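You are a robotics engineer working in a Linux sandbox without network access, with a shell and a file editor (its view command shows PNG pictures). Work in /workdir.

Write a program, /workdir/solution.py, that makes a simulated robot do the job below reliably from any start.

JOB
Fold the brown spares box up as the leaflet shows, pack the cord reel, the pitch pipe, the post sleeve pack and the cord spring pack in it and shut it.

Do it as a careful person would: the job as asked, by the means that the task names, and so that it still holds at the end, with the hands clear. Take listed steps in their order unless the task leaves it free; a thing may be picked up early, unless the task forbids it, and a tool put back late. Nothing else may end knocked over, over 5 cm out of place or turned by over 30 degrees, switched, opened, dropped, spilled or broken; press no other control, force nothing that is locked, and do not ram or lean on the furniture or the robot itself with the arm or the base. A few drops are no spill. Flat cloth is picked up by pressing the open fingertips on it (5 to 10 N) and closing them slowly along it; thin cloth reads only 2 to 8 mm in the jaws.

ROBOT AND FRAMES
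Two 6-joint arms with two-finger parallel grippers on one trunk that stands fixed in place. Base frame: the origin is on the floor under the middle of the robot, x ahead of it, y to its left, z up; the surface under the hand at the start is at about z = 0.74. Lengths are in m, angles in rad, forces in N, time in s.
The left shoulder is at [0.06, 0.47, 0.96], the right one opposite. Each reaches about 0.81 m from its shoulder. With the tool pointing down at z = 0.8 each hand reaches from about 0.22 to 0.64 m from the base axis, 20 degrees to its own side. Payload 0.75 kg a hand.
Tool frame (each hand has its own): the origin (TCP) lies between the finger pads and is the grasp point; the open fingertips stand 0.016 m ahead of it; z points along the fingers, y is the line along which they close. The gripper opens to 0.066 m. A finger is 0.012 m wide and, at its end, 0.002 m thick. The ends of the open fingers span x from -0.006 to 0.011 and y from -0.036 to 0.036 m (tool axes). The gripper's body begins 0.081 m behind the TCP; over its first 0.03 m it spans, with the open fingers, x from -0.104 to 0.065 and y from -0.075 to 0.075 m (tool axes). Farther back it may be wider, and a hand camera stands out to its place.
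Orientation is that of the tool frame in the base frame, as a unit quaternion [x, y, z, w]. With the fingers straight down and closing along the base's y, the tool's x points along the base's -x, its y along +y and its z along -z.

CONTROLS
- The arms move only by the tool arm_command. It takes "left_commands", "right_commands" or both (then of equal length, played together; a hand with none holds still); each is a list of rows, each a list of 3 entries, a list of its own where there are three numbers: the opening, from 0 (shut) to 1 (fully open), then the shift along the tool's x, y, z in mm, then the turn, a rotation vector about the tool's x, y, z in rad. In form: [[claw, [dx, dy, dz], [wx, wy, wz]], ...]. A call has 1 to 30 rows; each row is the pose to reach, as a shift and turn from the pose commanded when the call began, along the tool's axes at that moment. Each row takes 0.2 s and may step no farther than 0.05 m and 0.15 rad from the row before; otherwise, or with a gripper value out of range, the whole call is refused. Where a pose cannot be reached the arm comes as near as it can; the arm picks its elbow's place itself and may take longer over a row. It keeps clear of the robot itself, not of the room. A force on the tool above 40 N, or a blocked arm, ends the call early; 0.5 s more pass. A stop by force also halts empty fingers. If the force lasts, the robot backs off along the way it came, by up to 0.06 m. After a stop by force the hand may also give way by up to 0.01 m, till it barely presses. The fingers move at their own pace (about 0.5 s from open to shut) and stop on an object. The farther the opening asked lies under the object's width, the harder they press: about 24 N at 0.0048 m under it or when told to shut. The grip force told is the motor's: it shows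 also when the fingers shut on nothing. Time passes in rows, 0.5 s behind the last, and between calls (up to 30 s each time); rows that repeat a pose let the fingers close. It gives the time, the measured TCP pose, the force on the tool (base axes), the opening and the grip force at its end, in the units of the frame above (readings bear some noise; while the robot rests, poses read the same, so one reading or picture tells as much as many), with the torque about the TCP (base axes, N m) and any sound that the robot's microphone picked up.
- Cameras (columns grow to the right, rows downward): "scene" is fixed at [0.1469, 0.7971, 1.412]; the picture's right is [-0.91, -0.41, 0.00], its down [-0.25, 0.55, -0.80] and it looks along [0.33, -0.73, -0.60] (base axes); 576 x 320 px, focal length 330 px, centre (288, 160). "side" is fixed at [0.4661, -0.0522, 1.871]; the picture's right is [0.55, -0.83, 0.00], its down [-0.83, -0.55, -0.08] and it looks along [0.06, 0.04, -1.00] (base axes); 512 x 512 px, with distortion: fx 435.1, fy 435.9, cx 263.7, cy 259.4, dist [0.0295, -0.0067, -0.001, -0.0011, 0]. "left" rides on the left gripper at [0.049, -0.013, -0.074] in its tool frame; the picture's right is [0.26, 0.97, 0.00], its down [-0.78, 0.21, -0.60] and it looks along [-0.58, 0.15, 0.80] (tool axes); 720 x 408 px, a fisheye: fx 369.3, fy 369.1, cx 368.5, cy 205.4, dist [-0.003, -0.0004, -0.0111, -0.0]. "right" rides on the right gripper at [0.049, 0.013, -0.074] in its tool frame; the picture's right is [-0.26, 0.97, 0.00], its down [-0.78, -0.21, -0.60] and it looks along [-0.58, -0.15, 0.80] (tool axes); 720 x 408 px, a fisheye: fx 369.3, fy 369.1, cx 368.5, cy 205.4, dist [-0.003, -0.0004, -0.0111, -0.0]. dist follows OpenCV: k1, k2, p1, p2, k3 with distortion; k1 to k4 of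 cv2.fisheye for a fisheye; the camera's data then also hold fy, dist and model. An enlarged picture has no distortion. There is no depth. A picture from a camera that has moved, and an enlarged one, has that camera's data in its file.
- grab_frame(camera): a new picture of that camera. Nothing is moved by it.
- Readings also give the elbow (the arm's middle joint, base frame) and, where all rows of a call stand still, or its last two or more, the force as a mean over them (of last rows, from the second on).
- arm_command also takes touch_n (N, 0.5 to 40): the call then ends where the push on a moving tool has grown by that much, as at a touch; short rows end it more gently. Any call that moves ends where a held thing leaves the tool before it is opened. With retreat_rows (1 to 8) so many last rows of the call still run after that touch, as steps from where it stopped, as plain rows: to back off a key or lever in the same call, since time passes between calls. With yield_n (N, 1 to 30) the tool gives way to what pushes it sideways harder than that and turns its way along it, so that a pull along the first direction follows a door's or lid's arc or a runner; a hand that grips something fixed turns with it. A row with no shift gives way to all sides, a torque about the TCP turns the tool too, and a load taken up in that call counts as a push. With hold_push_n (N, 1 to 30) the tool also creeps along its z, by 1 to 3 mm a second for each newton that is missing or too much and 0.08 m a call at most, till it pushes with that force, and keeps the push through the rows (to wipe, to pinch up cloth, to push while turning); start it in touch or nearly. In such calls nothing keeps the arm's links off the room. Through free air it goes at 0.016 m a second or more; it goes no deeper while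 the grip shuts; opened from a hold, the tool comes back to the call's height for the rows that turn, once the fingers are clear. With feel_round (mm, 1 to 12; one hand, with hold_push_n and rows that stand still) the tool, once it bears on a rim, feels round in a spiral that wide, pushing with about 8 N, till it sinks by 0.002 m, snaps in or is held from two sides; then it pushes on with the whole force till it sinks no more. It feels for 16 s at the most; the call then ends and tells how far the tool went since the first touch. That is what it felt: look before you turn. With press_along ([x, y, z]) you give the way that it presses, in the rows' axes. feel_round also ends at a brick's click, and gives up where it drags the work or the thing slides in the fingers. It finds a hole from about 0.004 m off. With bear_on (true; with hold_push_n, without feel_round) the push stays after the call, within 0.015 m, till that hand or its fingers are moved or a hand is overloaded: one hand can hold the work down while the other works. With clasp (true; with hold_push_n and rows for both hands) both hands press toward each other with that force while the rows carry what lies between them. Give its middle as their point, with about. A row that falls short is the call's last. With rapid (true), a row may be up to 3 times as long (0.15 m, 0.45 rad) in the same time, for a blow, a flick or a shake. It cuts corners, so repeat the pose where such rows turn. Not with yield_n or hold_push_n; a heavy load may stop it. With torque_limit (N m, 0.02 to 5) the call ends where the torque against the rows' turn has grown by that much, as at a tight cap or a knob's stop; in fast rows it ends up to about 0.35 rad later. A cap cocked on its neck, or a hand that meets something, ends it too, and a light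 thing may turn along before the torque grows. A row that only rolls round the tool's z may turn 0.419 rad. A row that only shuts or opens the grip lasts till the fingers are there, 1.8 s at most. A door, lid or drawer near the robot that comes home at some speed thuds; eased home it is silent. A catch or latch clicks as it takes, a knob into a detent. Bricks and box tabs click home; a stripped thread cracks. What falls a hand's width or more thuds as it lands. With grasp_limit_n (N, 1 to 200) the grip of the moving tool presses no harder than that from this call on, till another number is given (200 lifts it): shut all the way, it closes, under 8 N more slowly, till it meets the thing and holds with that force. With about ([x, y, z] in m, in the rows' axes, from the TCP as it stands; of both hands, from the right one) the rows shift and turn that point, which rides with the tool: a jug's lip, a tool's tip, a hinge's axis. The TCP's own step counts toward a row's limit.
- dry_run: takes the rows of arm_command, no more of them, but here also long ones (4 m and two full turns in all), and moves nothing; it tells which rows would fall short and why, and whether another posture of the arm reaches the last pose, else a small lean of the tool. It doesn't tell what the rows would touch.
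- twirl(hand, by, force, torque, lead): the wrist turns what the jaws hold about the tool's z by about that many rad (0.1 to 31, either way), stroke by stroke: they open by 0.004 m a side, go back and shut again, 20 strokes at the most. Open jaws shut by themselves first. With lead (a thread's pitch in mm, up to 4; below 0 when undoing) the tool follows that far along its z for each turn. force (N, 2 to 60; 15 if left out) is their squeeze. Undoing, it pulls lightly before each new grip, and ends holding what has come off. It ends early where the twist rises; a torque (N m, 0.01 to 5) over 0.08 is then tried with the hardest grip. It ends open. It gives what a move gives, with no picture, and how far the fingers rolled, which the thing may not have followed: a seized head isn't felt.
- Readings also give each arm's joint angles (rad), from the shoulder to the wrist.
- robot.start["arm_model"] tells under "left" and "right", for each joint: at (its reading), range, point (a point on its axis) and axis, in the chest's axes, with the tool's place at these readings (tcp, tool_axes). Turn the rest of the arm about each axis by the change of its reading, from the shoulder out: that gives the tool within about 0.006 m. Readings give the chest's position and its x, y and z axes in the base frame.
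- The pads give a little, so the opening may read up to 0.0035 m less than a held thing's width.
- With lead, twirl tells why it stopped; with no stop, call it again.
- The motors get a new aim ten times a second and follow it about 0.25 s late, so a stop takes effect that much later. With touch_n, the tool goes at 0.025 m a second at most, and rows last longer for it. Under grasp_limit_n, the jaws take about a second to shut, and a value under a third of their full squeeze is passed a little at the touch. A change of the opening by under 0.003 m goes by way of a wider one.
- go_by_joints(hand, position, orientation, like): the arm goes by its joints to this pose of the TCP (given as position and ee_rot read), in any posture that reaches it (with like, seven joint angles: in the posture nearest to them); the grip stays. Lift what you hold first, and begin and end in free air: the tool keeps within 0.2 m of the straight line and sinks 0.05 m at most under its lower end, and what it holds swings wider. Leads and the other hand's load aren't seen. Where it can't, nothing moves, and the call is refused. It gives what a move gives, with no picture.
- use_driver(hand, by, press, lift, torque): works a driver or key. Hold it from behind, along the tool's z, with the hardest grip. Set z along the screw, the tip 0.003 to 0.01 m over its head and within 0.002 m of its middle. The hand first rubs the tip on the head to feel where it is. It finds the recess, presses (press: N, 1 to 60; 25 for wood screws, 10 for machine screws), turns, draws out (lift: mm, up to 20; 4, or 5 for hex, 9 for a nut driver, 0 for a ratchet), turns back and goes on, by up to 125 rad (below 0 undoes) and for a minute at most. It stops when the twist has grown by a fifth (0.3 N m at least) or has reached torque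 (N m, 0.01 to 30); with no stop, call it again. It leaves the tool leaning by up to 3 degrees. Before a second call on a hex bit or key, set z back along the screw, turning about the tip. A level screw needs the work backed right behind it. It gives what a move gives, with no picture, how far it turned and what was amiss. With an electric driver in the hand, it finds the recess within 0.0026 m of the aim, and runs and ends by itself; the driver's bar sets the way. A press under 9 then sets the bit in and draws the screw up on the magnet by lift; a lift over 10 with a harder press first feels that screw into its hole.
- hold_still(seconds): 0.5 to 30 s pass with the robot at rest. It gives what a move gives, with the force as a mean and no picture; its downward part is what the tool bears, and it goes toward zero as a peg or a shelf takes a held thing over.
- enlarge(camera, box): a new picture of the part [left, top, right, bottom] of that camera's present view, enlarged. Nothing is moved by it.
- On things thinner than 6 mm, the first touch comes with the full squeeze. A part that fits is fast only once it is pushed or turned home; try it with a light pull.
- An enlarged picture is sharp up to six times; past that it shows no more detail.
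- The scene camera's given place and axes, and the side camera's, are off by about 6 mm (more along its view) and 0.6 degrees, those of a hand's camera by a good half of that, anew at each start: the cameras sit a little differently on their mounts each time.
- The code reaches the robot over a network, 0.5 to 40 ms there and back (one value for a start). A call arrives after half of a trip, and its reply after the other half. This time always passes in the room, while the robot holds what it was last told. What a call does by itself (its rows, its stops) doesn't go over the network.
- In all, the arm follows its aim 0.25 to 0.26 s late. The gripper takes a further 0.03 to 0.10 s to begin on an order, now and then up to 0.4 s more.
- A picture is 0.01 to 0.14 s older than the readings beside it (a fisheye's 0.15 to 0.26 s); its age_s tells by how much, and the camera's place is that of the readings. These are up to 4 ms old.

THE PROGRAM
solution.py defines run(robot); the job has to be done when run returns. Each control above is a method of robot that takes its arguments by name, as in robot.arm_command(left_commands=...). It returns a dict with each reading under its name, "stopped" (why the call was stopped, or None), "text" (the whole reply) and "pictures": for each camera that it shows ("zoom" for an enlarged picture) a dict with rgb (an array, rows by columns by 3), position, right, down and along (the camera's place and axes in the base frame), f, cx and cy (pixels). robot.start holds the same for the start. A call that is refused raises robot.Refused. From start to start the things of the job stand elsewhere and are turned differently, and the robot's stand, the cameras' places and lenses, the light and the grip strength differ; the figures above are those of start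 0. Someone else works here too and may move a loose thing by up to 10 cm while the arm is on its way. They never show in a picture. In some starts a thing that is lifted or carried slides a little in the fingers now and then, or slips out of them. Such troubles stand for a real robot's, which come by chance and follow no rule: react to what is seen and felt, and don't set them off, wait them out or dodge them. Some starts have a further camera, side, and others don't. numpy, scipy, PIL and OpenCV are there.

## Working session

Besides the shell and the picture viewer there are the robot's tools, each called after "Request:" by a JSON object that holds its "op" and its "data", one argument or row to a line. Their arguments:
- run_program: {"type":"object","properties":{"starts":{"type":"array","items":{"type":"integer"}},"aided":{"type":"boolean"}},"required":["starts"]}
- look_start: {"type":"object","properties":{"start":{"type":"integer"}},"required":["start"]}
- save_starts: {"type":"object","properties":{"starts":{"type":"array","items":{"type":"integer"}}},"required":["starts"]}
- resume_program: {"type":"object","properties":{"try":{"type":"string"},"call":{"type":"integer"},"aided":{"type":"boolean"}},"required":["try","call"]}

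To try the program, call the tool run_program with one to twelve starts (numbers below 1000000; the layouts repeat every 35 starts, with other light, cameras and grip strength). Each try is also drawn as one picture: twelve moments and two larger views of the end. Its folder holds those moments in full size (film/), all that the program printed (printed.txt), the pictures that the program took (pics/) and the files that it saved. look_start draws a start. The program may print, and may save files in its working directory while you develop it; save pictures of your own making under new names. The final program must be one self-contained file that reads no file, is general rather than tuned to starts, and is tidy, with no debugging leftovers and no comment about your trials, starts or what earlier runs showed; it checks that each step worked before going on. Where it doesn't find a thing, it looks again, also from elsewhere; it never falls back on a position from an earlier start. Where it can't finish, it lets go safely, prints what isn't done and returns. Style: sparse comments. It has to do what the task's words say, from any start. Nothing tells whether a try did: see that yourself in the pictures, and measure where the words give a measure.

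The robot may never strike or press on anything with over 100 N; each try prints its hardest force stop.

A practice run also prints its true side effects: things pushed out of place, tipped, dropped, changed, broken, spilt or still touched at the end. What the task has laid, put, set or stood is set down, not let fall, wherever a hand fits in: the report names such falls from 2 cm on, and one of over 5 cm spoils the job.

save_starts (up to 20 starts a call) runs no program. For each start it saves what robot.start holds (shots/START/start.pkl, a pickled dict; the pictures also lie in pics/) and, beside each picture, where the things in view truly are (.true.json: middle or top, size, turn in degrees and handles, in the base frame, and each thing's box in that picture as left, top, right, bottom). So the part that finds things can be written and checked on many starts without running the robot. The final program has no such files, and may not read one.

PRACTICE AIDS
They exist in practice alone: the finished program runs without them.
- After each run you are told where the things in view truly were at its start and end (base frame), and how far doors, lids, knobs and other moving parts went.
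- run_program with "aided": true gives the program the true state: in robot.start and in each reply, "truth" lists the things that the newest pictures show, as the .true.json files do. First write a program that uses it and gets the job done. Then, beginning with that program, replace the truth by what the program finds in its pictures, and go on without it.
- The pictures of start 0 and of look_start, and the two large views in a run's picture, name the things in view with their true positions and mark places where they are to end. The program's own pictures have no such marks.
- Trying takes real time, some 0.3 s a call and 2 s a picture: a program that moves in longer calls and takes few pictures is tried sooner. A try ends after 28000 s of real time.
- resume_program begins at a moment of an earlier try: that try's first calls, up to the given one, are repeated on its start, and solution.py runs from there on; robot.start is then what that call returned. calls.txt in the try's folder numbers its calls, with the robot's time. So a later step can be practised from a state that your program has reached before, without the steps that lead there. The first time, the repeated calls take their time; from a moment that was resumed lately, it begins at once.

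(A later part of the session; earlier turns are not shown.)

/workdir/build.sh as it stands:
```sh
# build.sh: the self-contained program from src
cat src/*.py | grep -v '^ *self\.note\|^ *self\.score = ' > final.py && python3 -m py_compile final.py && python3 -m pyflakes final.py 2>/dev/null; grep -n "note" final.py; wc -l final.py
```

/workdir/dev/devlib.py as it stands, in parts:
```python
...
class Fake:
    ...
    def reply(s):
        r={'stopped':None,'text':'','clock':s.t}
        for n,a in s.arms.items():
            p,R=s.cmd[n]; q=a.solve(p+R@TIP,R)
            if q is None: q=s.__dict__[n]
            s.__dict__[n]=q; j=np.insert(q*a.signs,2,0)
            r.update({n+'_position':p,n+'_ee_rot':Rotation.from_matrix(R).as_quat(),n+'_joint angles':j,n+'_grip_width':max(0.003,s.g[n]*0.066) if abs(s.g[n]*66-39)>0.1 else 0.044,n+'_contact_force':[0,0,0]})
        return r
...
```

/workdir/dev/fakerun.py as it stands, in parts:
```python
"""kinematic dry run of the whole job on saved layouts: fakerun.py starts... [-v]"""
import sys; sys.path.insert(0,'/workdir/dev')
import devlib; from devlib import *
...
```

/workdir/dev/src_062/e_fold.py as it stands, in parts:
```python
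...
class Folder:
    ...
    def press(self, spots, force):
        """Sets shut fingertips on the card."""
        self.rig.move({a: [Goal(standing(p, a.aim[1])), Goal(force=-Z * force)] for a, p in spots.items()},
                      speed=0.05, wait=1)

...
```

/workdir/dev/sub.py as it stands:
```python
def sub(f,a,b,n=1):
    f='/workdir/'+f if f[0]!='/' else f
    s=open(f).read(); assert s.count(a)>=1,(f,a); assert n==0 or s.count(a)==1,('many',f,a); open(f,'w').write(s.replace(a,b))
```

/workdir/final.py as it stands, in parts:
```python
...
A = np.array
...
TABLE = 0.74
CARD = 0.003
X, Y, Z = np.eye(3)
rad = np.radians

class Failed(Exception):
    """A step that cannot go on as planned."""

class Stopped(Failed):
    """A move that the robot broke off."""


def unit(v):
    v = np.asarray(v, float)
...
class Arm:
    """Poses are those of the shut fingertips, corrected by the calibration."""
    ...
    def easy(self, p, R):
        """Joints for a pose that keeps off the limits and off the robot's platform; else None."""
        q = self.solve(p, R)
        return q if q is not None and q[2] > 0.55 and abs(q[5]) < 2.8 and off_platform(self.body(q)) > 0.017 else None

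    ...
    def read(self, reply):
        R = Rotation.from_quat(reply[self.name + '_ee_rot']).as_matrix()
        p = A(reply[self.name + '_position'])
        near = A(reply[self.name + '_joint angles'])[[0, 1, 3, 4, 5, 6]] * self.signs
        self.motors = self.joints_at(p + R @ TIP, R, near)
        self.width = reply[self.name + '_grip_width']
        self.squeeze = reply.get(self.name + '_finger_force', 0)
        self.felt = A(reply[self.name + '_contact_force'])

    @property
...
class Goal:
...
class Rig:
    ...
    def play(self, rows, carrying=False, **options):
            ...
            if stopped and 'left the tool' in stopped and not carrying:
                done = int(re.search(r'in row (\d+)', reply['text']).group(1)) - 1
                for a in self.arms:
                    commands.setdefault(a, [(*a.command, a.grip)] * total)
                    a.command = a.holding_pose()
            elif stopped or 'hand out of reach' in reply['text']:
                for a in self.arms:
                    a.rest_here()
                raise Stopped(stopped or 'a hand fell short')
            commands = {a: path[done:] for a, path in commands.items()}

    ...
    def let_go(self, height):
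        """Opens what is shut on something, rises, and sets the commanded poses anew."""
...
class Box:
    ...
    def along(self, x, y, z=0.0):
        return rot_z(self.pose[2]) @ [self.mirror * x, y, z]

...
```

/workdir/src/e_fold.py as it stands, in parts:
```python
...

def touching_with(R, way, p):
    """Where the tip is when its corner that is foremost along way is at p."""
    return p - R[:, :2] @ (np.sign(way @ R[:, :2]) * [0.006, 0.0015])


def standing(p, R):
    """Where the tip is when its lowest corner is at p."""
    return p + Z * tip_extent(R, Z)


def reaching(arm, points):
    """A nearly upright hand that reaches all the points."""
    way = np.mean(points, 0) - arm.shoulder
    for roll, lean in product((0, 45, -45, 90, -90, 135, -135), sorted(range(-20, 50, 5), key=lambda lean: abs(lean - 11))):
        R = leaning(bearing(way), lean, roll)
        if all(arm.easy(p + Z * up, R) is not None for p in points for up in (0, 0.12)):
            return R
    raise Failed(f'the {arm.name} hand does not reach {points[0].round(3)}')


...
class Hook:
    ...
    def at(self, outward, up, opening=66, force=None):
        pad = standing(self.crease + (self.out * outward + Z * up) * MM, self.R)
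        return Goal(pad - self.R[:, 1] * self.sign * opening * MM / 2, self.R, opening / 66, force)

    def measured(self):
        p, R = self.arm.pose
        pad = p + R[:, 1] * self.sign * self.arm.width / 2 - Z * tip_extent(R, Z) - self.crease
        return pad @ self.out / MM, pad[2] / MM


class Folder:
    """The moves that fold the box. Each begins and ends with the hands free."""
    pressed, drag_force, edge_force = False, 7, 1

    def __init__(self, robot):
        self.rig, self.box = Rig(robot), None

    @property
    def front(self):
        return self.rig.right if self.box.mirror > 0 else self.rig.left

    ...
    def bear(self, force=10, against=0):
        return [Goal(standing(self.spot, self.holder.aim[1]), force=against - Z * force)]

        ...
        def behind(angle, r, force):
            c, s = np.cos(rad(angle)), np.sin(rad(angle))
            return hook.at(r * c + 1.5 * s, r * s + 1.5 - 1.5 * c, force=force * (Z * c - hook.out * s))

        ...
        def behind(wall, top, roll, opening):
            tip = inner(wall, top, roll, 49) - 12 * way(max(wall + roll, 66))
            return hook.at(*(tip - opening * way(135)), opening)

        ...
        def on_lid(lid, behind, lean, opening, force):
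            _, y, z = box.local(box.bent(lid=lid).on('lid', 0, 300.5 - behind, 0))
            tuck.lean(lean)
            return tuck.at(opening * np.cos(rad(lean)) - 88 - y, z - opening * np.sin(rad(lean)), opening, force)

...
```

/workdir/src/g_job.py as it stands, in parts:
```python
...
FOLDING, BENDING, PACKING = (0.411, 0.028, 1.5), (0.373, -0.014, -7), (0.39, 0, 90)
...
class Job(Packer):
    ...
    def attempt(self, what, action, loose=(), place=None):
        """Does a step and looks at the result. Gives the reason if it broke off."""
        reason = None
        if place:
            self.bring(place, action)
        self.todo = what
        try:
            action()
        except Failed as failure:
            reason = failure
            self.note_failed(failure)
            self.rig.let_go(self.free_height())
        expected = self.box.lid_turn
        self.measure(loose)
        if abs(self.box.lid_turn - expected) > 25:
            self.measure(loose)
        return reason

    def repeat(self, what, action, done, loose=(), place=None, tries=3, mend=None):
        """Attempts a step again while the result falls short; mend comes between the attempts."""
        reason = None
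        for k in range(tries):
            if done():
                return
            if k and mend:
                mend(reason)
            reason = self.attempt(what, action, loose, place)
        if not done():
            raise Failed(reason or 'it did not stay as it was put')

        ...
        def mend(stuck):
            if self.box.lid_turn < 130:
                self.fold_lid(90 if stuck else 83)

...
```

```bash
cd /workdir; awk '{ if (length($0)>126) print FILENAME":"FNR": "$0 }' src/*.py
```

```text
src/b_arm.py:286:             self.move({a: [Goal(force=np.zeros(3)), Goal(a.within_reach(A([*a.aim[0][:2], TABLE + height]), a.aim[1]))] for a in low})
src/b_arm.py:337:                 self.call('go_by_joints', hand=a.name, position=p.tolist(), orientation=Rotation.from_matrix(R).as_quat().tolist(),
src/d_view.py:26:         self.card = (self.warm > 0.27) & (self.warm < 0.75) & (self.yellow > 0.02) & (self.yellow < 0.45) & (self.bright > 0.5)
src/d_view.py:165:         if not all(-70 * ('ear' in name or name == 'flap') - 3 <= b[name] <= 125 - 33 * (name == 'back_wall') for name in loose):
src/d_view.py:185:         shapes = [best.bent(back_wall=wall, lid=lid, flap=box['flap']) for wall, lid in product(range(0, 91, 18), range(5, 96, 15))]
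src/d_view.py:261:     tries = [roughly(views, b) for mirror in (1, -1) for b in sorted((b for b in tries if b.mirror == mirror), key=score)[-2:]]
src/e_fold.py:13:         room = min(np.minimum(joints - Q_LOW, Q_HIGH - joints).min(), *(15 * off_platform(arm.body(q)) - 0.21 for q in joints))
src/e_fold.py:109:         """Draws the blank over the table under two fingertips. The one with less way to go presses less, or it would pin the card."""
src/e_fold.py:120:             return {a: [Goal(standing(b.at(*s, 3), turns[a]), force=pull[a] * (share > 0) - Z * press[a])] for a, s in spots.items()}
src/e_fold.py:149:         rig.move({arm: [hook.at(56.5, 0, 45.8, -Z * down)], self.holder: self.bear(0) + self.bear(9)}, speed=0.03, wait=1, grasp_limit_n=30)
src/e_fold.py:196:         path = [hook.at(length * np.cos(rad(a)) - 1, length * np.sin(rad(a)) - low, force=push + Z) for a, low in ((20, 7), (35, 8), (50, 10))]
src/e_fold.py:225:         rig.move({arm: goals((8, 0, 48), (6, -15, 40), (4, -28, 32), (2, -36, 19.5 - 1.5 * end if fresh else 15))}, speed=0.06, wait=26)
src/e_fold.py:261:             rig.move({arm: [behind(13, 4, 6, 0), behind(20, 6, 10, 0)], self.back: [wall.at(1.5, 40, 0), wall.at(1.5, 28, 0, -Z * 4)]}, speed=0.04)
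src/e_fold.py:262:             rig.move({arm: [behind(34, 9, 16, 0), behind(50, 10, 17, 0), behind(70, 10, 17, 20), behind(90, 10, 17, 40)]}, speed=0.05)
src/e_fold.py:277:         self.box = box.bent(**{name: 90 for name in PANELS if 'front' in name or name.endswith(('side', 'top', 'inner_wall'))})
src/e_fold.py:292:             rig.move({arm: [Goal(grip=(width + 3.5) / 66), hook.at(3, 9, width + 3.5, 0 * Z)], self.back: [Goal(), Goal(force=-Z * 4)]}, speed=0.05)
src/e_fold.py:296:             rig.move({arm: [Goal(force=pull), Goal(hook.at(1.5, 9, 10).p, hook.R)], self.back: [Goal(force=-pull - Z * 4)]}, speed=0.04, wait=4)
src/e_fold.py:351:         """Draws lid and back wall up by the flap and holds them till their creases have set. The tray is tipped to free a flat lid."""
src/e_fold.py:370:         way = easiest(arm, lambda way: [holding(first, way, back=60)] + [holding(b, way) for b in [first] + shapes], (0.27, 0.1, 0.45))
src/e_fold.py:375:             rig.move({self.front: [side(box.bent(base=first['base'] * share)) for share in (0.5, 1)]}, speed=0.06, carrying=True)
src/e_fold.py:480:             rig.move({arm: [pushing(*stage) for stage in stages], self.front: [Goal(force=box.along(0, s[3])) for s in stages]},
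src/e_fold.py:485:                 rig.move({arm: [pushing(68, 37, 17, 0), push.at(63, 42, 0), push.at(65, 19, 0), push.at(clear, 19, 0)]}, speed=0.08)
src/e_fold.py:491:         rig.move({self.front: [stop.at(2, 30, 0)], arm: [push.at(clear - 55, 10, 0), push.at(65, 19, 0), push.at(63, 42, 0)]}, speed=0.1)
src/e_fold.py:515:         rig.move({arm: [Goal(force=0 * Z), tuck.at(50, 40, 0), tuck.at(40, 135, 0), tuck.at(45, 190, 37), on_lid(42, 14, 6, 37, 0 * Z)]})
src/e_fold.py:521:         rig.move({self.back: [stop.at(-20, 85, 0, 0 * Z), stop.at(14, 62, 0), stop.at(10, 45, 0), stop.at(-1, 45, 0)]}, speed=0.08)
src/f_pack.py:39:         for heading, lean, tilt in product(headings, range(-min(most, 30), most + 1, 5), (0, 6, -6, 12, -12)[:5 if most else 1]):
src/f_pack.py:42:             if q is not None and all(arm.easy(p, R) is not None for p in (gripping(item.p + Z * 0.04, R), looking(item.p, R))):
src/f_pack.py:138:                     route += [box.at(*spot) + Z * OVER_WALLS for spot in ((side * 155, -25), (x, -25), (x, y))] + [box.at(x, y, 3)]
src/g_job.py:168:         for place, *spans in (FOLDING, (35, 80), (-360, 0)), (FOLDING, (-170, 160), (-150, 150)), (BENDING, (5, 60), (0, 395)):
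src/g_job.py:169:             cv2.fillConvexPoly(mask, cv2.convexHull(cells([to.moved_to(*place).at(*corner) for corner in product(*spans)])), 1)
src/g_job.py:217:         self.repeat('rolling the front wall over', self.roll_front, lambda: self.box['front_wall'] > 80, ['front_wall'], FOLDING)
src/g_job.py:224:             self.repeat(f'folding the {ear.replace("_", " ")} in', partial(self.fold_ear, side, end), lambda: self.box[ear] > 76,
```

```bash
cd /workdir; cp -r src dev/old/src_097; cat src/*.py > /tmp/before.py; cat > /tmp/e4.py <<'E'
import sys; sys.path.insert(0,'/workdir/dev')
from sub import sub
def brk(f,before,after,indent): sub('src/'+f,before+' '+after,before+'\n'+' '*indent+after)
b,d,e,p,g='b_arm.py','d_view.py','e_fold.py','f_pack.py','g_job.py'
brk(b,"TABLE + height]), a.aim[1]))]","for a in low})",23)
sub('src/'+b,"""position=p.tolist(), orientation=Rotation.from_matrix(R).as_quat().tolist(),
""","""position=p.tolist(),
                          orientation=Rotation.from_matrix(R).as_quat().tolist(),
""")
brk(d,"flap=box['flap'])","for wall, lid in product",18)
brk(d,"(name == 'back_wall')","for name in loose):",19)
sub('src/'+e,'''two fingertips. The one with less way to go presses less, or it would pin the card."""''','''two fingertips.

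        The one with less way to go presses less, or it would pin the card."""''')
brk(e,"force=pull[a] * (share > 0) - Z * press[a])]","for a, s in spots.items()}",20)
brk(e,"self.holder: self.bear(0) + self.bear(9)},","speed=0.03, wait=1, grasp_limit_n=30)",17)
brk(e,"low, force=push + Z)","for a, low in",16)
brk(e,"if fresh else 15))},","speed=0.06, wait=26)",17)
brk(e,"behind(20, 6, 10, 0)],","self.back:",22)
brk(e,"behind(90, 10, 17, 40)]},","speed=0.05)",21)
brk(e,"width + 3.5, 0 * Z)],","self.back:",22)
brk(e,"Goal(hook.at(1.5, 9, 10).p, hook.R)],","self.back:",22)
sub('src/'+e,'''have set. The tray is tipped to free a flat lid."""''','''have set.

        The tray is tipped to free a flat lid."""''')
brk(e,"for b in [first] + shapes],","(0.27, 0.1, 0.45))",22)
brk(e,"for share in (0.5, 1)]},","speed=0.06, carrying=True)",21)
brk(e,"push.at(clear, 19, 0)]},","speed=0.08)",25)
brk(e,"{self.front: [stop.at(2, 30, 0)],","arm:",18)
brk(e,"tuck.at(45, 190, 37),","on_lid(42",24)
brk(e,"stop.at(-1, 45, 0)]},","speed=0.08)",17)
brk(e,"for stage in stages],","self.front: [Goal(force=box.along(0, s[3]))",22)
sub('src/'+e,"""for s in stages]},
                     speed=0.04, wait=2)""","""for s in stages]}, speed=0.04, wait=2)""")
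sub('src/'+p,"""(x, -25), (x, y))] + [box.at(x, y, 3)]""","""(x, -25), (x, y))]
                    route.append(box.at(x, y, 3))""")
brk(p,"most + 1, 5),","(0, 6, -6",43)
brk(p,"all(arm.easy(p, R) is not None","for p in (gripping",37)
brk(g,"lambda: self.box['front_wall'] > 80,","['front_wall'], FOLDING)",20)
sub('src/'+g,"""partial(self.fold_ear, side, end), lambda: self.box[ear] > 76,
                        [ear], FOLDING)""","""partial(self.fold_ear, side, end),
                        lambda: self.box[ear] > 76, [ear], FOLDING)""")
E
python3 /tmp/e4.py; cat src/*.py > /tmp/after.py; python3 - <<'E'
import ast,difflib
a,b=(ast.unparse(ast.parse(open(f'/tmp/{n}.py').read())).split('\n') for n in('before','after'))
for l in difflib.unified_diff(a,b,n=0,lineterm=''): print(l[:200])
E
./build.sh; awk '{ if (length($0)>128) print FNR": "length($0) }' final.py; ./fk.sh 0 | tail -1; python3 -m pyflakes final.py; python3 - <<'E'
import ast,re
s=open('/workdir/final.py').read(); t=ast.parse(s)
names=[n.name for n in ast.walk(t) if isinstance(n,(ast.FunctionDef,ast.ClassDef))]+[x.id for n in t.body if isinstance(n,ast.Assign) for y in n.targets for x in ast.walk(y) if isinstance(x,ast.Name)]
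print('used once:',[n for n in set(names) if len(re.findall(r'\b'+n+r'\b',s))<2 and not n.startswith('__')])
attrs={n.attr for n in ast.walk(t) if isinstance(n,ast.Attribute) and isinstance(n.ctx,ast.Store)}-{n.attr for n in ast.walk(t) if isinstance(n,ast.Attribute) and isinstance(n.ctx,ast.Load)}
print('stored only:',attrs)
for f in ast.walk(t):
    if isinstance(f,ast.FunctionDef):
        st={n.id for n in ast.walk(f) if isinstance(n,ast.Name) and isinstance(n.ctx,ast.Store)}|{a.arg for a in f.args.args}; ld={n.id for n in ast.walk(f) if isinstance(n,ast.Name) and isinstance(n.ctx,ast.Load)}
        if st-ld-{'_','self'}: print(f.name,st-ld-{'_','self'})
E
```

```text
--- 
+++ 
@@ -920 +920,3 @@
-        """Draws the blank over the table under two fingertips. The one with less way to go presses less, or it would pin the card."""
+        """Draws the blank over the table under two fingertips.
+
+        The one with less way to go presses less, or it would pin the card."""
@@ -1157 +1159,3 @@
-        """Draws lid and back wall up by the flap and holds them till their creases have set. The tray is tipped to free a flat lid."""
+        """Draws lid and back wall up by the flap and holds them till their creases have set.
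+
+        The tray is tipped to free a flat lid."""
@@ -1472 +1476,2 @@
-                    route += [box.at(*spot) + Z * OVER_WALLS for spot in ((side * 155, -25), (x, -25), (x, y))] + [box.at(x, y, 3)]
+                    route += [box.at(*spot) + Z * OVER_WALLS for spot in ((side * 155, -25), (x, -25), (x, y))]
+                    route.append(box.at(x, y, 3))
1869 final.py
[395] t=839 END
used once: ['CARD', 'touching_with', 'Y', 'run', 'measured']
stored only: {'felt', 'squeeze'}
lag {'arm', 'way'}
python3.13: No module named pyflakes
```

```bash
cd /workdir; cat > /tmp/e5.py <<'E'
import sys,re; sys.path.insert(0,'/workdir/dev')
from sub import sub
sub('src/a_base.py',"CARD = 0.003\nX, Y, Z = np.eye(3)\n","X, Z = np.eye(3)[::2]\n")
sub('src/a_base.py','''class Stopped(Failed):
    """A move that the robot broke off."""


''','')
sub('src/b_arm.py',"raise Stopped(","raise Failed(")
sub('src/b_arm.py',"""        self.squeeze = reply.get(self.name + '_finger_force', 0)
        self.felt = A(reply[self.name + '_contact_force'])
""","")
s=open('/workdir/src/e_fold.py').read()
a=s.index('def touching_with'); s=s[:a]+s[s.index('def standing(',a):]
a=s.index('\n    def measured(self)'); s=s[:a]+s[s.index('\n\nclass Folder',a):]
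open('/workdir/src/e_fold.py','w').write(s)
g='src/g_job.py'
sub(g,"""            if k and mend:
                mend(reason)
""","""            if k:
                print(f'Once more, {what}: {reason or "it fell short"}.')
                mend(reason)
""")
sub(g,"tries=3, mend=None):","tries=3, mend=lambda reason: None):")
sub(g,"""                reason = failure
                self.note_failed(failure)
                self.rig.let_go(0.12)
""","""                reason = failure
                print(f'Once more, {what}: {reason}.')
                self.rig.let_go(0.12)
""")
open('/workdir/dev/devlib.py','a').write('''
Y=np.eye(3)[1]
_read=Arm.read
def read(self,reply):
    _read(self,reply); self.squeeze=reply.get(self.name+'_finger_force',0); self.felt=A(reply[self.name+'_contact_force'])
Arm.read=read
''')
E
python3 /tmp/e5.py; grep -n "Stopped\|\bY\b\|CARD" src/*.py; sed -n 50,72p src/e_fold.py; ./build.sh; ./fk.sh 0 | tail -1; cp solution.py dev/stub.py; cp final.py solution.py; cp final.py dev/old/final_098.py; python3 -c "import solution; print(solution.run)"; grep -c "" solution.py
```

```text
        for self.sign in (1, -1):
            self.lean(lean)
            q = arm.solve(self.at(length, 0).p, self.R)
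            self.roll[self.sign] = 9 if q is None else abs(q[5])
        self.sign = min(self.roll, key=self.roll.get)
        self.lean(lean)

    def lean(self, degrees):
        self.R = rot(cross(self.out, Z) * -rad(degrees)) @ frame(self.slant - Z, self.out * self.sign)

    def at(self, outward, up, opening=66, force=None):
        pad = standing(self.crease + (self.out * outward + Z * up) * MM, self.R)
        return Goal(pad - self.R[:, 1] * self.sign * opening * MM / 2, self.R, opening / 66, force)


class Folder:
    """The moves that fold the box. Each begins and ends with the hands free."""
    pressed, drag_force, edge_force = False, 7, 1

    def __init__(self, robot):
        self.rig, self.box = Rig(robot), None

    @property
1854 final.py
[395] t=839 END
<function run at 0x7f9ac3d32020>
1854
```

Request:
{"op": "run_program", "data": {
  "starts": [101,102,103,104,105,110,111,112,115,123,124,129]
}}

```text
start 101: the program ran to its end; ended at 1410 s after 886 calls; force stops 0; side effects: none; picture: runs/098_start101/film.png
truly, at the start (base frame, m): brown spares box middle [0.371, 0.06, 0.741], turned 148.0 degrees; cord reel middle [0.411, 0.51, 0.751], turned -8.0 degrees; brown spares box inside top [0.371, 0.059, 0.743], turned 148.0 degrees; pitch pipe middle [0.541, 0.363, 0.749], turned -165.0 degrees; post sleeve pack middle [0.526, -0.34, 0.75], turned -151.0 degrees; cord spring pack middle [0.393, -0.286, 0.749], turned -75.0 degrees; brown spares box wall top middle [0.445, 0.18, 0.741], turned to -0.0 degrees (shut 90.0, open 0.0); brown spares box front wall middle [0.43, 0.156, 0.741], turned to -0.0 degrees (shut 90.0, open 0.0); brown spares box inner wall middle [0.46, 0.205, 0.741], turned to -0.0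 degrees (shut 90.0, open 0.0); brown spares box right front ear middle [0.326, 0.22, 0.741], turned to -0.0 degrees (shut 90.0, open 0.0); brown spares box right side middle [0.267, 0.124, 0.741], turned to 0.0 degrees (shut 90.0, open 0.0); brown spares box left front ear middle [0.534, 0.092, 0.741], turned to -0.0 degrees (shut 90.0, open 0.0); brown spares box back wall middle [0.313, -0.036, 0.741], turned to -0.0 degrees (shut 90.0, open 0.0); brown spares box lid middle [0.257, -0.127, 0.741], turned to -0.0 degrees (shut 90.0, open 0.0); brown spares box left side middle [0.476, -0.004, 0.741], turned to 0.0 degrees (shut 90.0, open 0.0); brown spares box right lid wing middle [0.16, -0.071, 0.741], turned to 0.0 degrees (shut 90.0, open 0.0)
truly, at the end (base frame, m): brown spares box middle [0.387, -0.012, 0.741], turned -180.0 degrees; cord reel middle [0.427, -0.042, 0.754], turned -138.0 degrees; brown spares box inside top [0.387, -0.013, 0.743], turned -180.0 degrees; pitch pipe middle [0.423, 0.017, 0.752], turned 85.0 degrees; post sleeve pack middle [0.342, -0.041, 0.753], turned 180.0 degrees; brown spares box wall top middle [0.386, 0.072, 0.793], turned to 87.0 degrees (shut 90.0, open 0.0); brown spares box lid flap middle [0.386, 0.064, 0.773], turned to 87.6 degrees (shut 90.0, open 0.0); brown spares box front wall middle [0.386, 0.075, 0.767], turned to 89.4 degrees (shut 90.0, open 0.0); brown spares box inner wall middle [0.386, 0.068, 0.768], turned to 92.2 degrees (shut 90.0, open 0.0); brown spares box back wall middle [0.387, -0.099, 0.767], turned to 87.5 degrees (shut 90.0, open 0.0); brown spares box right front ear middle [0.319, 0.072, 0.767], turned to 89.6 degrees (shut 90.0, open 0.0); brown spares box left front ear middle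 [0.454, 0.072, 0.767], turned to 89.6 degrees (shut 90.0, open 0.0); brown spares box lid middle [0.387, -0.019, 0.793], turned to 92.0 degrees (shut 90.0, open 0.0); brown spares box right back ear middle [0.319, -0.095, 0.767], turned to 89.5 degrees (shut 90.0, open 0.0); brown spares box left back ear middle [0.454, -0.095, 0.767], turned to 89.5 degrees (shut 90.0, open 0.0); brown spares box right lid wing middle [0.294, -0.015, 0.773], turned to 89.1 degrees (shut 90.0, open 0.0)
truly, parts that move: brown spares box wall top turns from 90 (shut) to 0 (open) degrees: -0 at the start, -0 to 97.7 on the way, 87 at the end; brown spares box front wall turns from 90 (shut) to 0 (open) degrees: -0 at the start, -0 to 90.6 on the way, 89.4 at the end; brown spares box inner wall turns from 90 (shut) to 0 (open) degrees: -0 at the start, -0 to 109.2 on the way, 92.2 at the end; brown spares box right front ear turns from 90 (shut) to 0 (open) degrees: -0 at the start, -46.5 to 157.2 on the way, 89.6 at the end; brown spares box right side turns from 90 (shut) to 0 (open) degrees: 0 at the start, 0 to 151.6 on the way, 90.3 at the end; brown spares box left front ear turns from 90 (shut) to 0 (open) degrees: -0 at the start, -41.8 to 156.9 on the way, 89.6 at the end; brown spares box back wall turns from 90 (shut) to 0 (open) degrees: -0 at the start, -0.2 to 91.3 on the way, 87.5 at the end; brown spares box lid turns from 90 (shut) to 0 (open) degrees: -0 at the start, -0.1 to 92 on the way, 92 at the end
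Once more, moving the box into reach: it fell short.
Once more, moving the box into reach: it fell short.
Once more, shutting the lid: it fell short.
Once more, shutting the lid: the lid does not go down between the sides.
Done: the box is folded, packed and shut.

start 102: the program ran to its end; ended at 1009 s after 640 calls; force stops 0; side effects: none; picture: runs/098_start102/film.png
truly, at the start (base frame, m): brown spares box middle [0.463, 0.061, 0.741], turned 171.0 degrees; cord reel middle [0.364, 0.382, 0.751], turned -38.0 degrees; brown spares box inside top [0.463, 0.06, 0.743], turned 171.0 degrees; pitch pipe middle [0.529, 0.391, 0.749], turned 38.0 degrees; post sleeve pack middle [0.466, -0.336, 0.75], turned 16.0 degrees; cord spring pack middle [0.602, -0.442, 0.749], turned -18.0 degrees; brown spares box right side middle [0.343, 0.079, 0.741], turned to 0.0 degrees (shut 90.0, open 0.0); brown spares box right front ear middle [0.359, 0.191, 0.741], turned to -0.0 degrees (shut 90.0, open 0.0); brown spares box front wall middle [0.48, 0.172, 0.741], turned to -0.0 degrees (shut 90.0, open 0.0); brown spares box right back ear middle [0.326, -0.031, 0.741], turned to 0.0 degrees (shut 90.0, open 0.0); brown spares box wall top middle [0.484, 0.201, 0.741], turned to -0.0 degrees (shut 90.0, open 0.0); brown spares box inner wall middle [0.488, 0.229, 0.741], turned to -0.0 degrees (shut 90.0, open 0.0); brown spares box right lid wing middle [0.32, -0.142, 0.741], turned to 0.0 degrees (shut 90.0, open 0.0); brown spares box back wall middle [0.447, -0.05, 0.741], turned to -0.0 degrees (shut 90.0, open 0.0); brown spares box lid middle [0.431, -0.156, 0.741], turned to 0.0 degrees (shut 90.0, open 0.0); brown spares box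 left side middle [0.584, 0.043, 0.741], turned to 0.0 degrees (shut 90.0, open 0.0)
truly, at the end (base frame, m): brown spares box middle [0.377, -0.011, 0.741], turned 174.0 degrees; cord reel middle [0.414, -0.045, 0.754], turned -153.0 degrees; brown spares box inside top [0.377, -0.013, 0.743], turned 174.0 degrees; pitch pipe middle [0.417, 0.013, 0.752], turned -77.0 degrees; post sleeve pack middle [0.327, -0.037, 0.753], turned -7.0 degrees; cord spring pack middle [0.336, 0.019, 0.752], turned 173.0 degrees; brown spares box wall top middle [0.386, 0.072, 0.793], turned to 88.7 degrees (shut 90.0, open 0.0); brown spares box lid flap middle [0.385, 0.064, 0.773], turned to 88.1 degrees (shut 90.0, open 0.0); brown spares box front wall middle [0.386, 0.076, 0.767], turned to 89.4 degrees (shut 90.0, open 0.0); brown spares box inner wall middle [0.385, 0.068, 0.768], turned to 90.5 degrees (shut 90.0, open 0.0); brown spares box back wall middle [0.368, -0.098, 0.767], turned to 87.8 degrees (shut 90.0, open 0.0); brown spares box left front ear middle [0.452, 0.065, 0.767], turned to 89.6 degrees (shut 90.0, open 0.0); brown spares box lid middle [0.377, -0.018, 0.793], turned to 91.6 degrees (shut 90.0, open 0.0); brown spares box right back ear middle [0.302, -0.085, 0.766], turned to 93.6 degrees (shut 90.0, open 0.0); brown spares box left back ear middle [0.436, -0.099, 0.767], turned to 92.8 degrees (shut 90.0, open 0.0); brown spares box right lid wing middle [0.287, -0.005, 0.774], turned to 95.4 degrees (shut 90.0, open 0.0)
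truly, parts that move: brown spares box right side turns from 90 (shut) to 0 (open) degrees: 0 at the start, 0 to 159.1 on the way, 91.2 at the end; brown spares box right front ear turns from 90 (shut) to 0 (open) degrees: -0 at the start, -72.5 to 156.7 on the way, 89.6 at the end; brown spares box front wall turns from 90 (shut) to 0 (open) degrees: -0 at the start, -0 to 90.5 on the way, 89.4 at the end; brown spares box right back ear turns from 90 (shut) to 0 (open) degrees: 0 at the start, -72.5 to 162.6 on the way, 93.6 at the end; brown spares box wall top turns from 90 (shut) to 0 (open) degrees: -0 at the start, -0 to 97.2 on the way, 88.7 at the end; brown spares box inner wall turns from 90 (shut) to 0 (open) degrees: -0 at the start, -0 to 109.7 on the way, 90.5 at the end; brown spares box right lid wing turns from 90 (shut) to 0 (open) degrees: 0 at the start, 0 to 164.9 on the way, 95.4 at the end; brown spares box back wall turns from 90 (shut) to 0 (open) degrees: -0 at the start, -0.4 to 91.2 on the way, 87.8 at the end
Once more, moving the box into reach: it fell short.
Done: the box is folded, packed and shut.

start 103: the program ran to its end; ended at 1114 s after 760 calls; force stops 0; side effects: none; picture: runs/098_start103/film.png
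truly, at the start (base frame, m): brown spares box middle [0.375, 0.191, 0.741], turned -176.0 degrees; cord reel middle [0.523, 0.377, 0.751], turned 51.0 degrees; brown spares box inside top [0.375, 0.19, 0.743], turned -176.0 degrees; pitch pipe middle [0.428, 0.467, 0.749], turned -86.0 degrees; post sleeve pack middle [0.375, -0.252, 0.75], turned -84.0 degrees; cord spring pack middle [0.484, -0.208, 0.749], turned -175.0 degrees; brown spares box lid middle [0.39, -0.027, 0.741], turned to 0.0 degrees (shut 90.0, open 0.0); brown spares box right lid wing middle [0.279, -0.039, 0.741], turned to 0.0 degrees (shut 90.0, open 0.0); brown spares box lid flap middle [0.398, -0.13, 0.741], turned to 0.0 degrees (shut 90.0, open 0.0); brown spares box wall top middle [0.365, 0.332, 0.741], turned to -0.0 degrees (shut 90.0, open 0.0); brown spares box inner wall middle [0.363, 0.36, 0.741], turned to -0.0 degrees (shut 90.0, open 0.0); brown spares box front wall middle [0.367, 0.303, 0.741], turned to -0.0 degrees (shut 90.0, open 0.0); brown spares box back wall middle [0.383, 0.079, 0.741], turned to -0.0 degrees (shut 90.0, open 0.0); brown spares box left lid wing middle [0.502, -0.023, 0.741], turned to 0.0 degrees (shut 90.0, open 0.0); brown spares box right back ear middle [0.261, 0.071, 0.741], turned to 0.0 degrees (shut 90.0, open 0.0); brown spares box right front ear middle [0.245, 0.295, 0.741], turned to -0.0 degrees (shut 90.0, open 0.0)
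truly, at the end (base frame, m): brown spares box middle [0.381, -0.014, 0.741], turned 174.0 degrees; cord reel middle [0.418, -0.048, 0.754], turned -68.0 degrees; brown spares box inside top [0.381, -0.016, 0.743], turned 174.0 degrees; pitch pipe middle [0.422, 0.011, 0.752], turned 138.0 degrees; post sleeve pack middle [0.33, -0.041, 0.753], turned 174.0 degrees; cord spring pack middle [0.335, 0.018, 0.752], turned -6.0 degrees; brown spares box wall top middle [0.39, 0.069, 0.793], turned to 88.6 degrees (shut 90.0, open 0.0); brown spares box lid flap middle [0.389, 0.061, 0.772], turned to 87.9 degrees (shut 90.0, open 0.0); brown spares box front wall middle [0.39, 0.072, 0.767], turned to 89.4 degrees (shut 90.0, open 0.0); brown spares box inner wall middle [0.389, 0.065, 0.768], turned to 90.6 degrees (shut 90.0, open 0.0); brown spares box back wall middle [0.372, -0.101, 0.767], turned to 88.0 degrees (shut 90.0, open 0.0); brown spares box right front ear middle [0.323, 0.075, 0.766], turned to 89.6 degrees (shut 90.0, open 0.0); brown spares box left front ear middle [0.457, 0.062, 0.767], turned to 89.6 degrees (shut 90.0, open 0.0); brown spares box lid middle [0.38, -0.021, 0.793], turned to 91.8 degrees (shut 90.0, open 0.0); brown spares box right back ear middle [0.306, -0.088, 0.766], turned to 94.6 degrees (shut 90.0, open 0.0); brown spares box left back ear middle [0.441, -0.102, 0.767], turned to 93.8 degrees (shut 90.0, open 0.0)
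truly, parts that move: brown spares box lid turns from 90 (shut) to 0 (open) degrees: 0 at the start, -0.1 to 91.8 on the way, 91.8 at the end; brown spares box right lid wing turns from 90 (shut) to 0 (open) degrees: 0 at the start, -0.3 to 153.5 on the way, 89.3 at the end; brown spares box lid flap turns from 90 (shut) to 0 (open) degrees: 0 at the start, -31.8 to 122.3 on the way, 87.9 at the end; brown spares box wall top turns from 90 (shut) to 0 (open) degrees: -0 at the start, -0 to 97.4 on the way, 88.6 at the end; brown spares box inner wall turns from 90 (shut) to 0 (open) degrees: -0 at the start, -0 to 111.3 on the way, 90.6 at the end; brown spares box front wall turns from 90 (shut) to 0 (open) degrees: -0 at the start, -0 to 90.5 on the way, 89.4 at the end; brown spares box back wall turns from 90 (shut) to 0 (open) degrees: -0 at the start, -0.3 to 91.3 on the way, 88 at the end; brown spares box left lid wing turns from 90 (shut) to 0 (open) degrees: 0 at the start, 0 to 165.1 on the way, 98.2 at the end
Once more, setting the cord spring pack aside: the cord spring pack has moved.
Once more, setting the cord spring pack aside: the cord spring pack has moved.
Once more, moving the box into reach: it fell short.
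Once more, lifting the near side: the finger did not find the slit.
Done: the box is folded, packed and shut.

start 104: the program ran to its end; ended at 1053 s after 683 calls; force stops 0; side effects: none; picture: runs/098_start104/film.png
truly, at the start (base frame, m): brown spares box middle [0.405, 0.087, 0.741], turned 143.0 degrees; cord reel middle [0.704, 0.299, 0.751], turned 119.0 degrees; brown spares box inside top [0.404, 0.085, 0.743], turned 143.0 degrees; pitch pipe middle [0.404, 0.477, 0.749], turned -167.0 degrees; post sleeve pack middle [0.387, -0.287, 0.75], turned 73.0 degrees; cord spring pack middle [0.539, -0.417, 0.749], turned 37.0 degrees; brown spares box back wall middle [0.338, -0.003, 0.741], turned to -0.0 degrees (shut 90.0, open 0.0); brown spares box lid middle [0.274, -0.089, 0.741], turned to -0.0 degrees (shut 90.0, open 0.0); brown spares box left back ear middle [0.436, -0.076, 0.741], turned to 0.0 degrees (shut 90.0, open 0.0); brown spares box left lid wing middle [0.361, -0.158, 0.741], turned to 0.0 degrees (shut 90.0, open 0.0); brown spares box lid flap middle [0.212, -0.17, 0.741], turned to 0.0 degrees (shut 90.0, open 0.0); brown spares box right lid wing middle [0.182, -0.024, 0.741], turned to 0.0 degrees (shut 90.0, open 0.0); brown spares box left side middle [0.503, 0.013, 0.741], turned to 0.0 degrees (shut 90.0, open 0.0); brown spares box right back ear middle [0.241, 0.071, 0.741], turned to 0.0 degrees (shut 90.0, open 0.0); brown spares box right side middle [0.308, 0.16, 0.741], turned to 0.0 degrees (shut 90.0, open 0.0); brown spares box right front ear middle [0.376, 0.25, 0.741], turned to -0.0 degrees (shut 90.0, open 0.0)
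truly, at the end (base frame, m): brown spares box middle [0.378, -0.008, 0.741], turned 174.0 degrees; cord reel middle [0.412, -0.048, 0.754], turned 4.0 degrees; brown spares box inside top [0.378, -0.01, 0.743], turned 174.0 degrees; pitch pipe middle [0.418, 0.014, 0.752], turned 57.0 degrees; post sleeve pack middle [0.33, -0.035, 0.753], turned -5.0 degrees; cord spring pack middle [0.336, 0.023, 0.752], turned -6.0 degrees; brown spares box wall top middle [0.387, 0.075, 0.793], turned to 87.6 degrees (shut 90.0, open 0.0); brown spares box lid flap middle [0.386, 0.066, 0.776], turned to 88.8 degrees (shut 90.0, open 0.0); brown spares box front wall middle [0.387, 0.078, 0.767], turned to 89.4 degrees (shut 90.0, open 0.0); brown spares box inner wall middle [0.386, 0.071, 0.768], turned to 91.6 degrees (shut 90.0, open 0.0); brown spares box back wall middle [0.369, -0.096, 0.767], turned to 87.6 degrees (shut 90.0, open 0.0); brown spares box right front ear middle [0.321, 0.082, 0.766], turned to 89.6 degrees (shut 90.0, open 0.0); brown spares box left front ear middle [0.454, 0.068, 0.767], turned to 89.6 degrees (shut 90.0, open 0.0); brown spares box lid middle [0.377, -0.015, 0.795], turned to 90.7 degrees (shut 90.0, open 0.0); brown spares box right back ear middle [0.302, -0.083, 0.766], turned to 92.9 degrees (shut 90.0, open 0.0); brown spares box left back ear middle [0.437, -0.097, 0.767], turned to 92.0 degrees (shut 90.0, open 0.0)
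truly, parts that move: brown spares box back wall turns from 90 (shut) to 0 (open) degrees: -0 at the start, -0.5 to 91.2 on the way, 87.6 at the end; brown spares box lid turns from 90 (shut) to 0 (open) degrees: -0 at the start, -0.1 to 90.7 on the way, 90.7 at the end; brown spares box left back ear turns from 90 (shut) to 0 (open) degrees: 0 at the start, -38.6 to 162.3 on the way, 92 at the end; brown spares box left lid wing turns from 90 (shut) to 0 (open) degrees: 0 at the start, 0 to 165.1 on the way, 96.2 at the end; brown spares box lid flap turns from 90 (shut) to 0 (open) degrees: 0 at the start, -39.4 to 122.9 on the way, 88.8 at the end; brown spares box right lid wing turns from 90 (shut) to 0 (open) degrees: 0 at the start, 0 to 162.3 on the way, 99.5 at the end; brown spares box left side turns from 90 (shut) to 0 (open) degrees: 0 at the start, 0 to 149.6 on the way, 90 at the end; brown spares box right back ear turns from 90 (shut) to 0 (open) degrees: 0 at the start, -60.7 to 161.4 on the way, 92.9 at the end
Once more, moving the box into reach: it fell short.
Once more, moving the box into reach: it fell short.
Done: the box is folded, packed and shut.

start 105: the program ran to its end; ended at 1081 s after 707 calls; force stops 0; side effects: none; picture: runs/098_start105/film.png
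truly, at the start (base frame, m): brown spares box middle [0.379, -0.107, 0.741], turned -18.0 degrees; cord reel middle [0.33, 0.404, 0.751], turned -4.0 degrees; brown spares box inside top [0.379, -0.105, 0.743], turned -18.0 degrees; pitch pipe middle [0.642, 0.283, 0.749], turned -42.0 degrees; post sleeve pack middle [0.291, -0.348, 0.75], turned 83.0 degrees; cord spring pack middle [0.669, -0.344, 0.749], turned 159.0 degrees; brown spares box left lid wing middle [0.34, 0.139, 0.741], turned to 0.0 degrees (shut 90.0, open 0.0); brown spares box left back ear middle [0.296, 0.037, 0.741], turned to 0.0 degrees (shut 90.0, open 0.0); brown spares box lid middle [0.445, 0.102, 0.741], turned to 0.0 degrees (shut 90.0, open 0.0); brown spares box back wall middle [0.413, 0.0, 0.741], turned to -0.0 degrees (shut 90.0, open 0.0); brown spares box lid flap middle [0.477, 0.199, 0.741], turned to 0.0 degrees (shut 90.0, open 0.0); brown spares box left side middle [0.262, -0.07, 0.741], turned to 0.0 degrees (shut 90.0, open 0.0); brown spares box left front ear middle [0.228, -0.177, 0.741], turned to -0.0 degrees (shut 90.0, open 0.0); brown spares box front wall middle [0.345, -0.214, 0.741], turned to -0.0 degrees (shut 90.0, open 0.0); brown spares box right lid wing middle [0.553, 0.071, 0.741], turned to 0.0 degrees (shut 90.0, open 0.0); brown spares box wall top middle [0.336, -0.242, 0.741], turned to -0.0 degrees (shut 90.0, open 0.0)
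truly, at the end (base frame, m): brown spares box middle [0.379, 0.005, 0.741], turned 5.0 degrees; cord reel middle [0.337, 0.034, 0.754], turned 82.0 degrees; brown spares box inside top [0.379, 0.006, 0.743], turned 5.0 degrees; pitch pipe middle [0.343, -0.027, 0.752], turned 34.0 degrees; post sleeve pack middle [0.423, 0.04, 0.753], turned -175.0 degrees; cord spring pack middle [0.43, -0.019, 0.752], turned -175.0 degrees; brown spares box wall top middle [0.387, -0.078, 0.793], turned to 87.5 degrees (shut 90.0, open 0.0); brown spares box front wall middle [0.387, -0.082, 0.767], turned to 89.4 degrees (shut 90.0, open 0.0); brown spares box lid flap middle [0.386, -0.07, 0.769], turned to 86.7 degrees (shut 90.0, open 0.0); brown spares box inner wall middle [0.386, -0.075, 0.768], turned to 91.7 degrees (shut 90.0, open 0.0); brown spares box back wall middle [0.371, 0.092, 0.767], turned to 87.7 degrees (shut 90.0, open 0.0); brown spares box right front ear middle [0.454, -0.072, 0.767], turned to 89.6 degrees (shut 90.0, open 0.0); brown spares box left front ear middle [0.32, -0.084, 0.767], turned to 89.6 degrees (shut 90.0, open 0.0); brown spares box lid middle [0.379, 0.012, 0.791], turned to 93.0 degrees (shut 90.0, open 0.0); brown spares box left back ear middle [0.304, 0.081, 0.767], turned to 91.6 degrees (shut 90.0, open 0.0); brown spares box right back ear middle [0.44, 0.093, 0.767], turned to 91.1 degrees (shut 90.0, open 0.0)
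truly, parts that move: brown spares box left lid wing turns from 90 (shut) to 0 (open) degrees: 0 at the start, 0 to 158.9 on the way, 92.7 at the end; brown spares box left back ear turns from 90 (shut) to 0 (open) degrees: 0 at the start, -69.3 to 161.8 on the way, 91.6 at the end; brown spares box lid turns from 90 (shut) to 0 (open) degrees: 0 at the start, -0.1 to 93 on the way, 93 at the end; brown spares box back wall turns from 90 (shut) to 0 (open) degrees: -0 at the start, -0.6 to 91.3 on the way, 87.7 at the end; brown spares box lid flap turns from 90 (shut) to 0 (open) degrees: 0 at the start, -40.6 to 124.3 on the way, 86.7 at the end; brown spares box left side turns from 90 (shut) to 0 (open) degrees: 0 at the start, -0.1 to 158.1 on the way, 90.8 at the end; brown spares box left front ear turns from 90 (shut) to 0 (open) degrees: -0 at the start, -69.3 to 156.6 on the way, 89.6 at the end; brown spares box front wall turns from 90 (shut) to 0 (open) degrees: -0 at the start, -0 to 90.5 on the way, 89.4 at the end
Once more, moving the box into reach: it fell short.
Once more, packing the post sleeve pack: the post sleeve pack has moved.
Once more, packing the post sleeve pack: the post sleeve pack has moved.
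Done: the box is folded, packed and shut.

start 110: the program ran to its end; ended at 997 s after 635 calls; force stops 0; side effects: none; picture: runs/098_start110/film.png
truly, at the start (base frame, m): brown spares box middle [0.419, 0.119, 0.741], turned -172.0 degrees; cord reel middle [0.348, 0.378, 0.751], turned 176.0 degrees; brown spares box inside top [0.419, 0.118, 0.743], turned -172.0 degrees; pitch pipe middle [0.539, 0.362, 0.749], turned -23.0 degrees; post sleeve pack middle [0.318, -0.303, 0.75], turned -81.0 degrees; cord spring pack middle [0.388, -0.306, 0.749], turned -107.0 degrees; brown spares box right lid wing middle [0.34, -0.117, 0.741], turned to 0.0 degrees (shut 90.0, open 0.0); brown spares box right back ear middle [0.314, -0.009, 0.741], turned to 0.0 degrees (shut 90.0, open 0.0); brown spares box lid middle [0.45, -0.098, 0.741], turned to 0.0 degrees (shut 90.0, open 0.0); brown spares box back wall middle [0.435, 0.008, 0.741], turned to -0.0 degrees (shut 90.0, open 0.0); brown spares box lid flap middle [0.465, -0.199, 0.741], turned to 0.0 degrees (shut 90.0, open 0.0); brown spares box right side middle [0.298, 0.102, 0.741], turned to 0.0 degrees (shut 90.0, open 0.0); brown spares box front wall middle [0.402, 0.23, 0.741], turned to -0.0 degrees (shut 90.0, open 0.0); brown spares box wall top middle [0.398, 0.259, 0.741], turned to -0.0 degrees (shut 90.0, open 0.0); brown spares box left lid wing middle [0.561, -0.085, 0.741], turned to 0.0 degrees (shut 90.0, open 0.0); brown spares box right front ear middle [0.282, 0.213, 0.741], turned to -0.0 degrees (shut 90.0, open 0.0)
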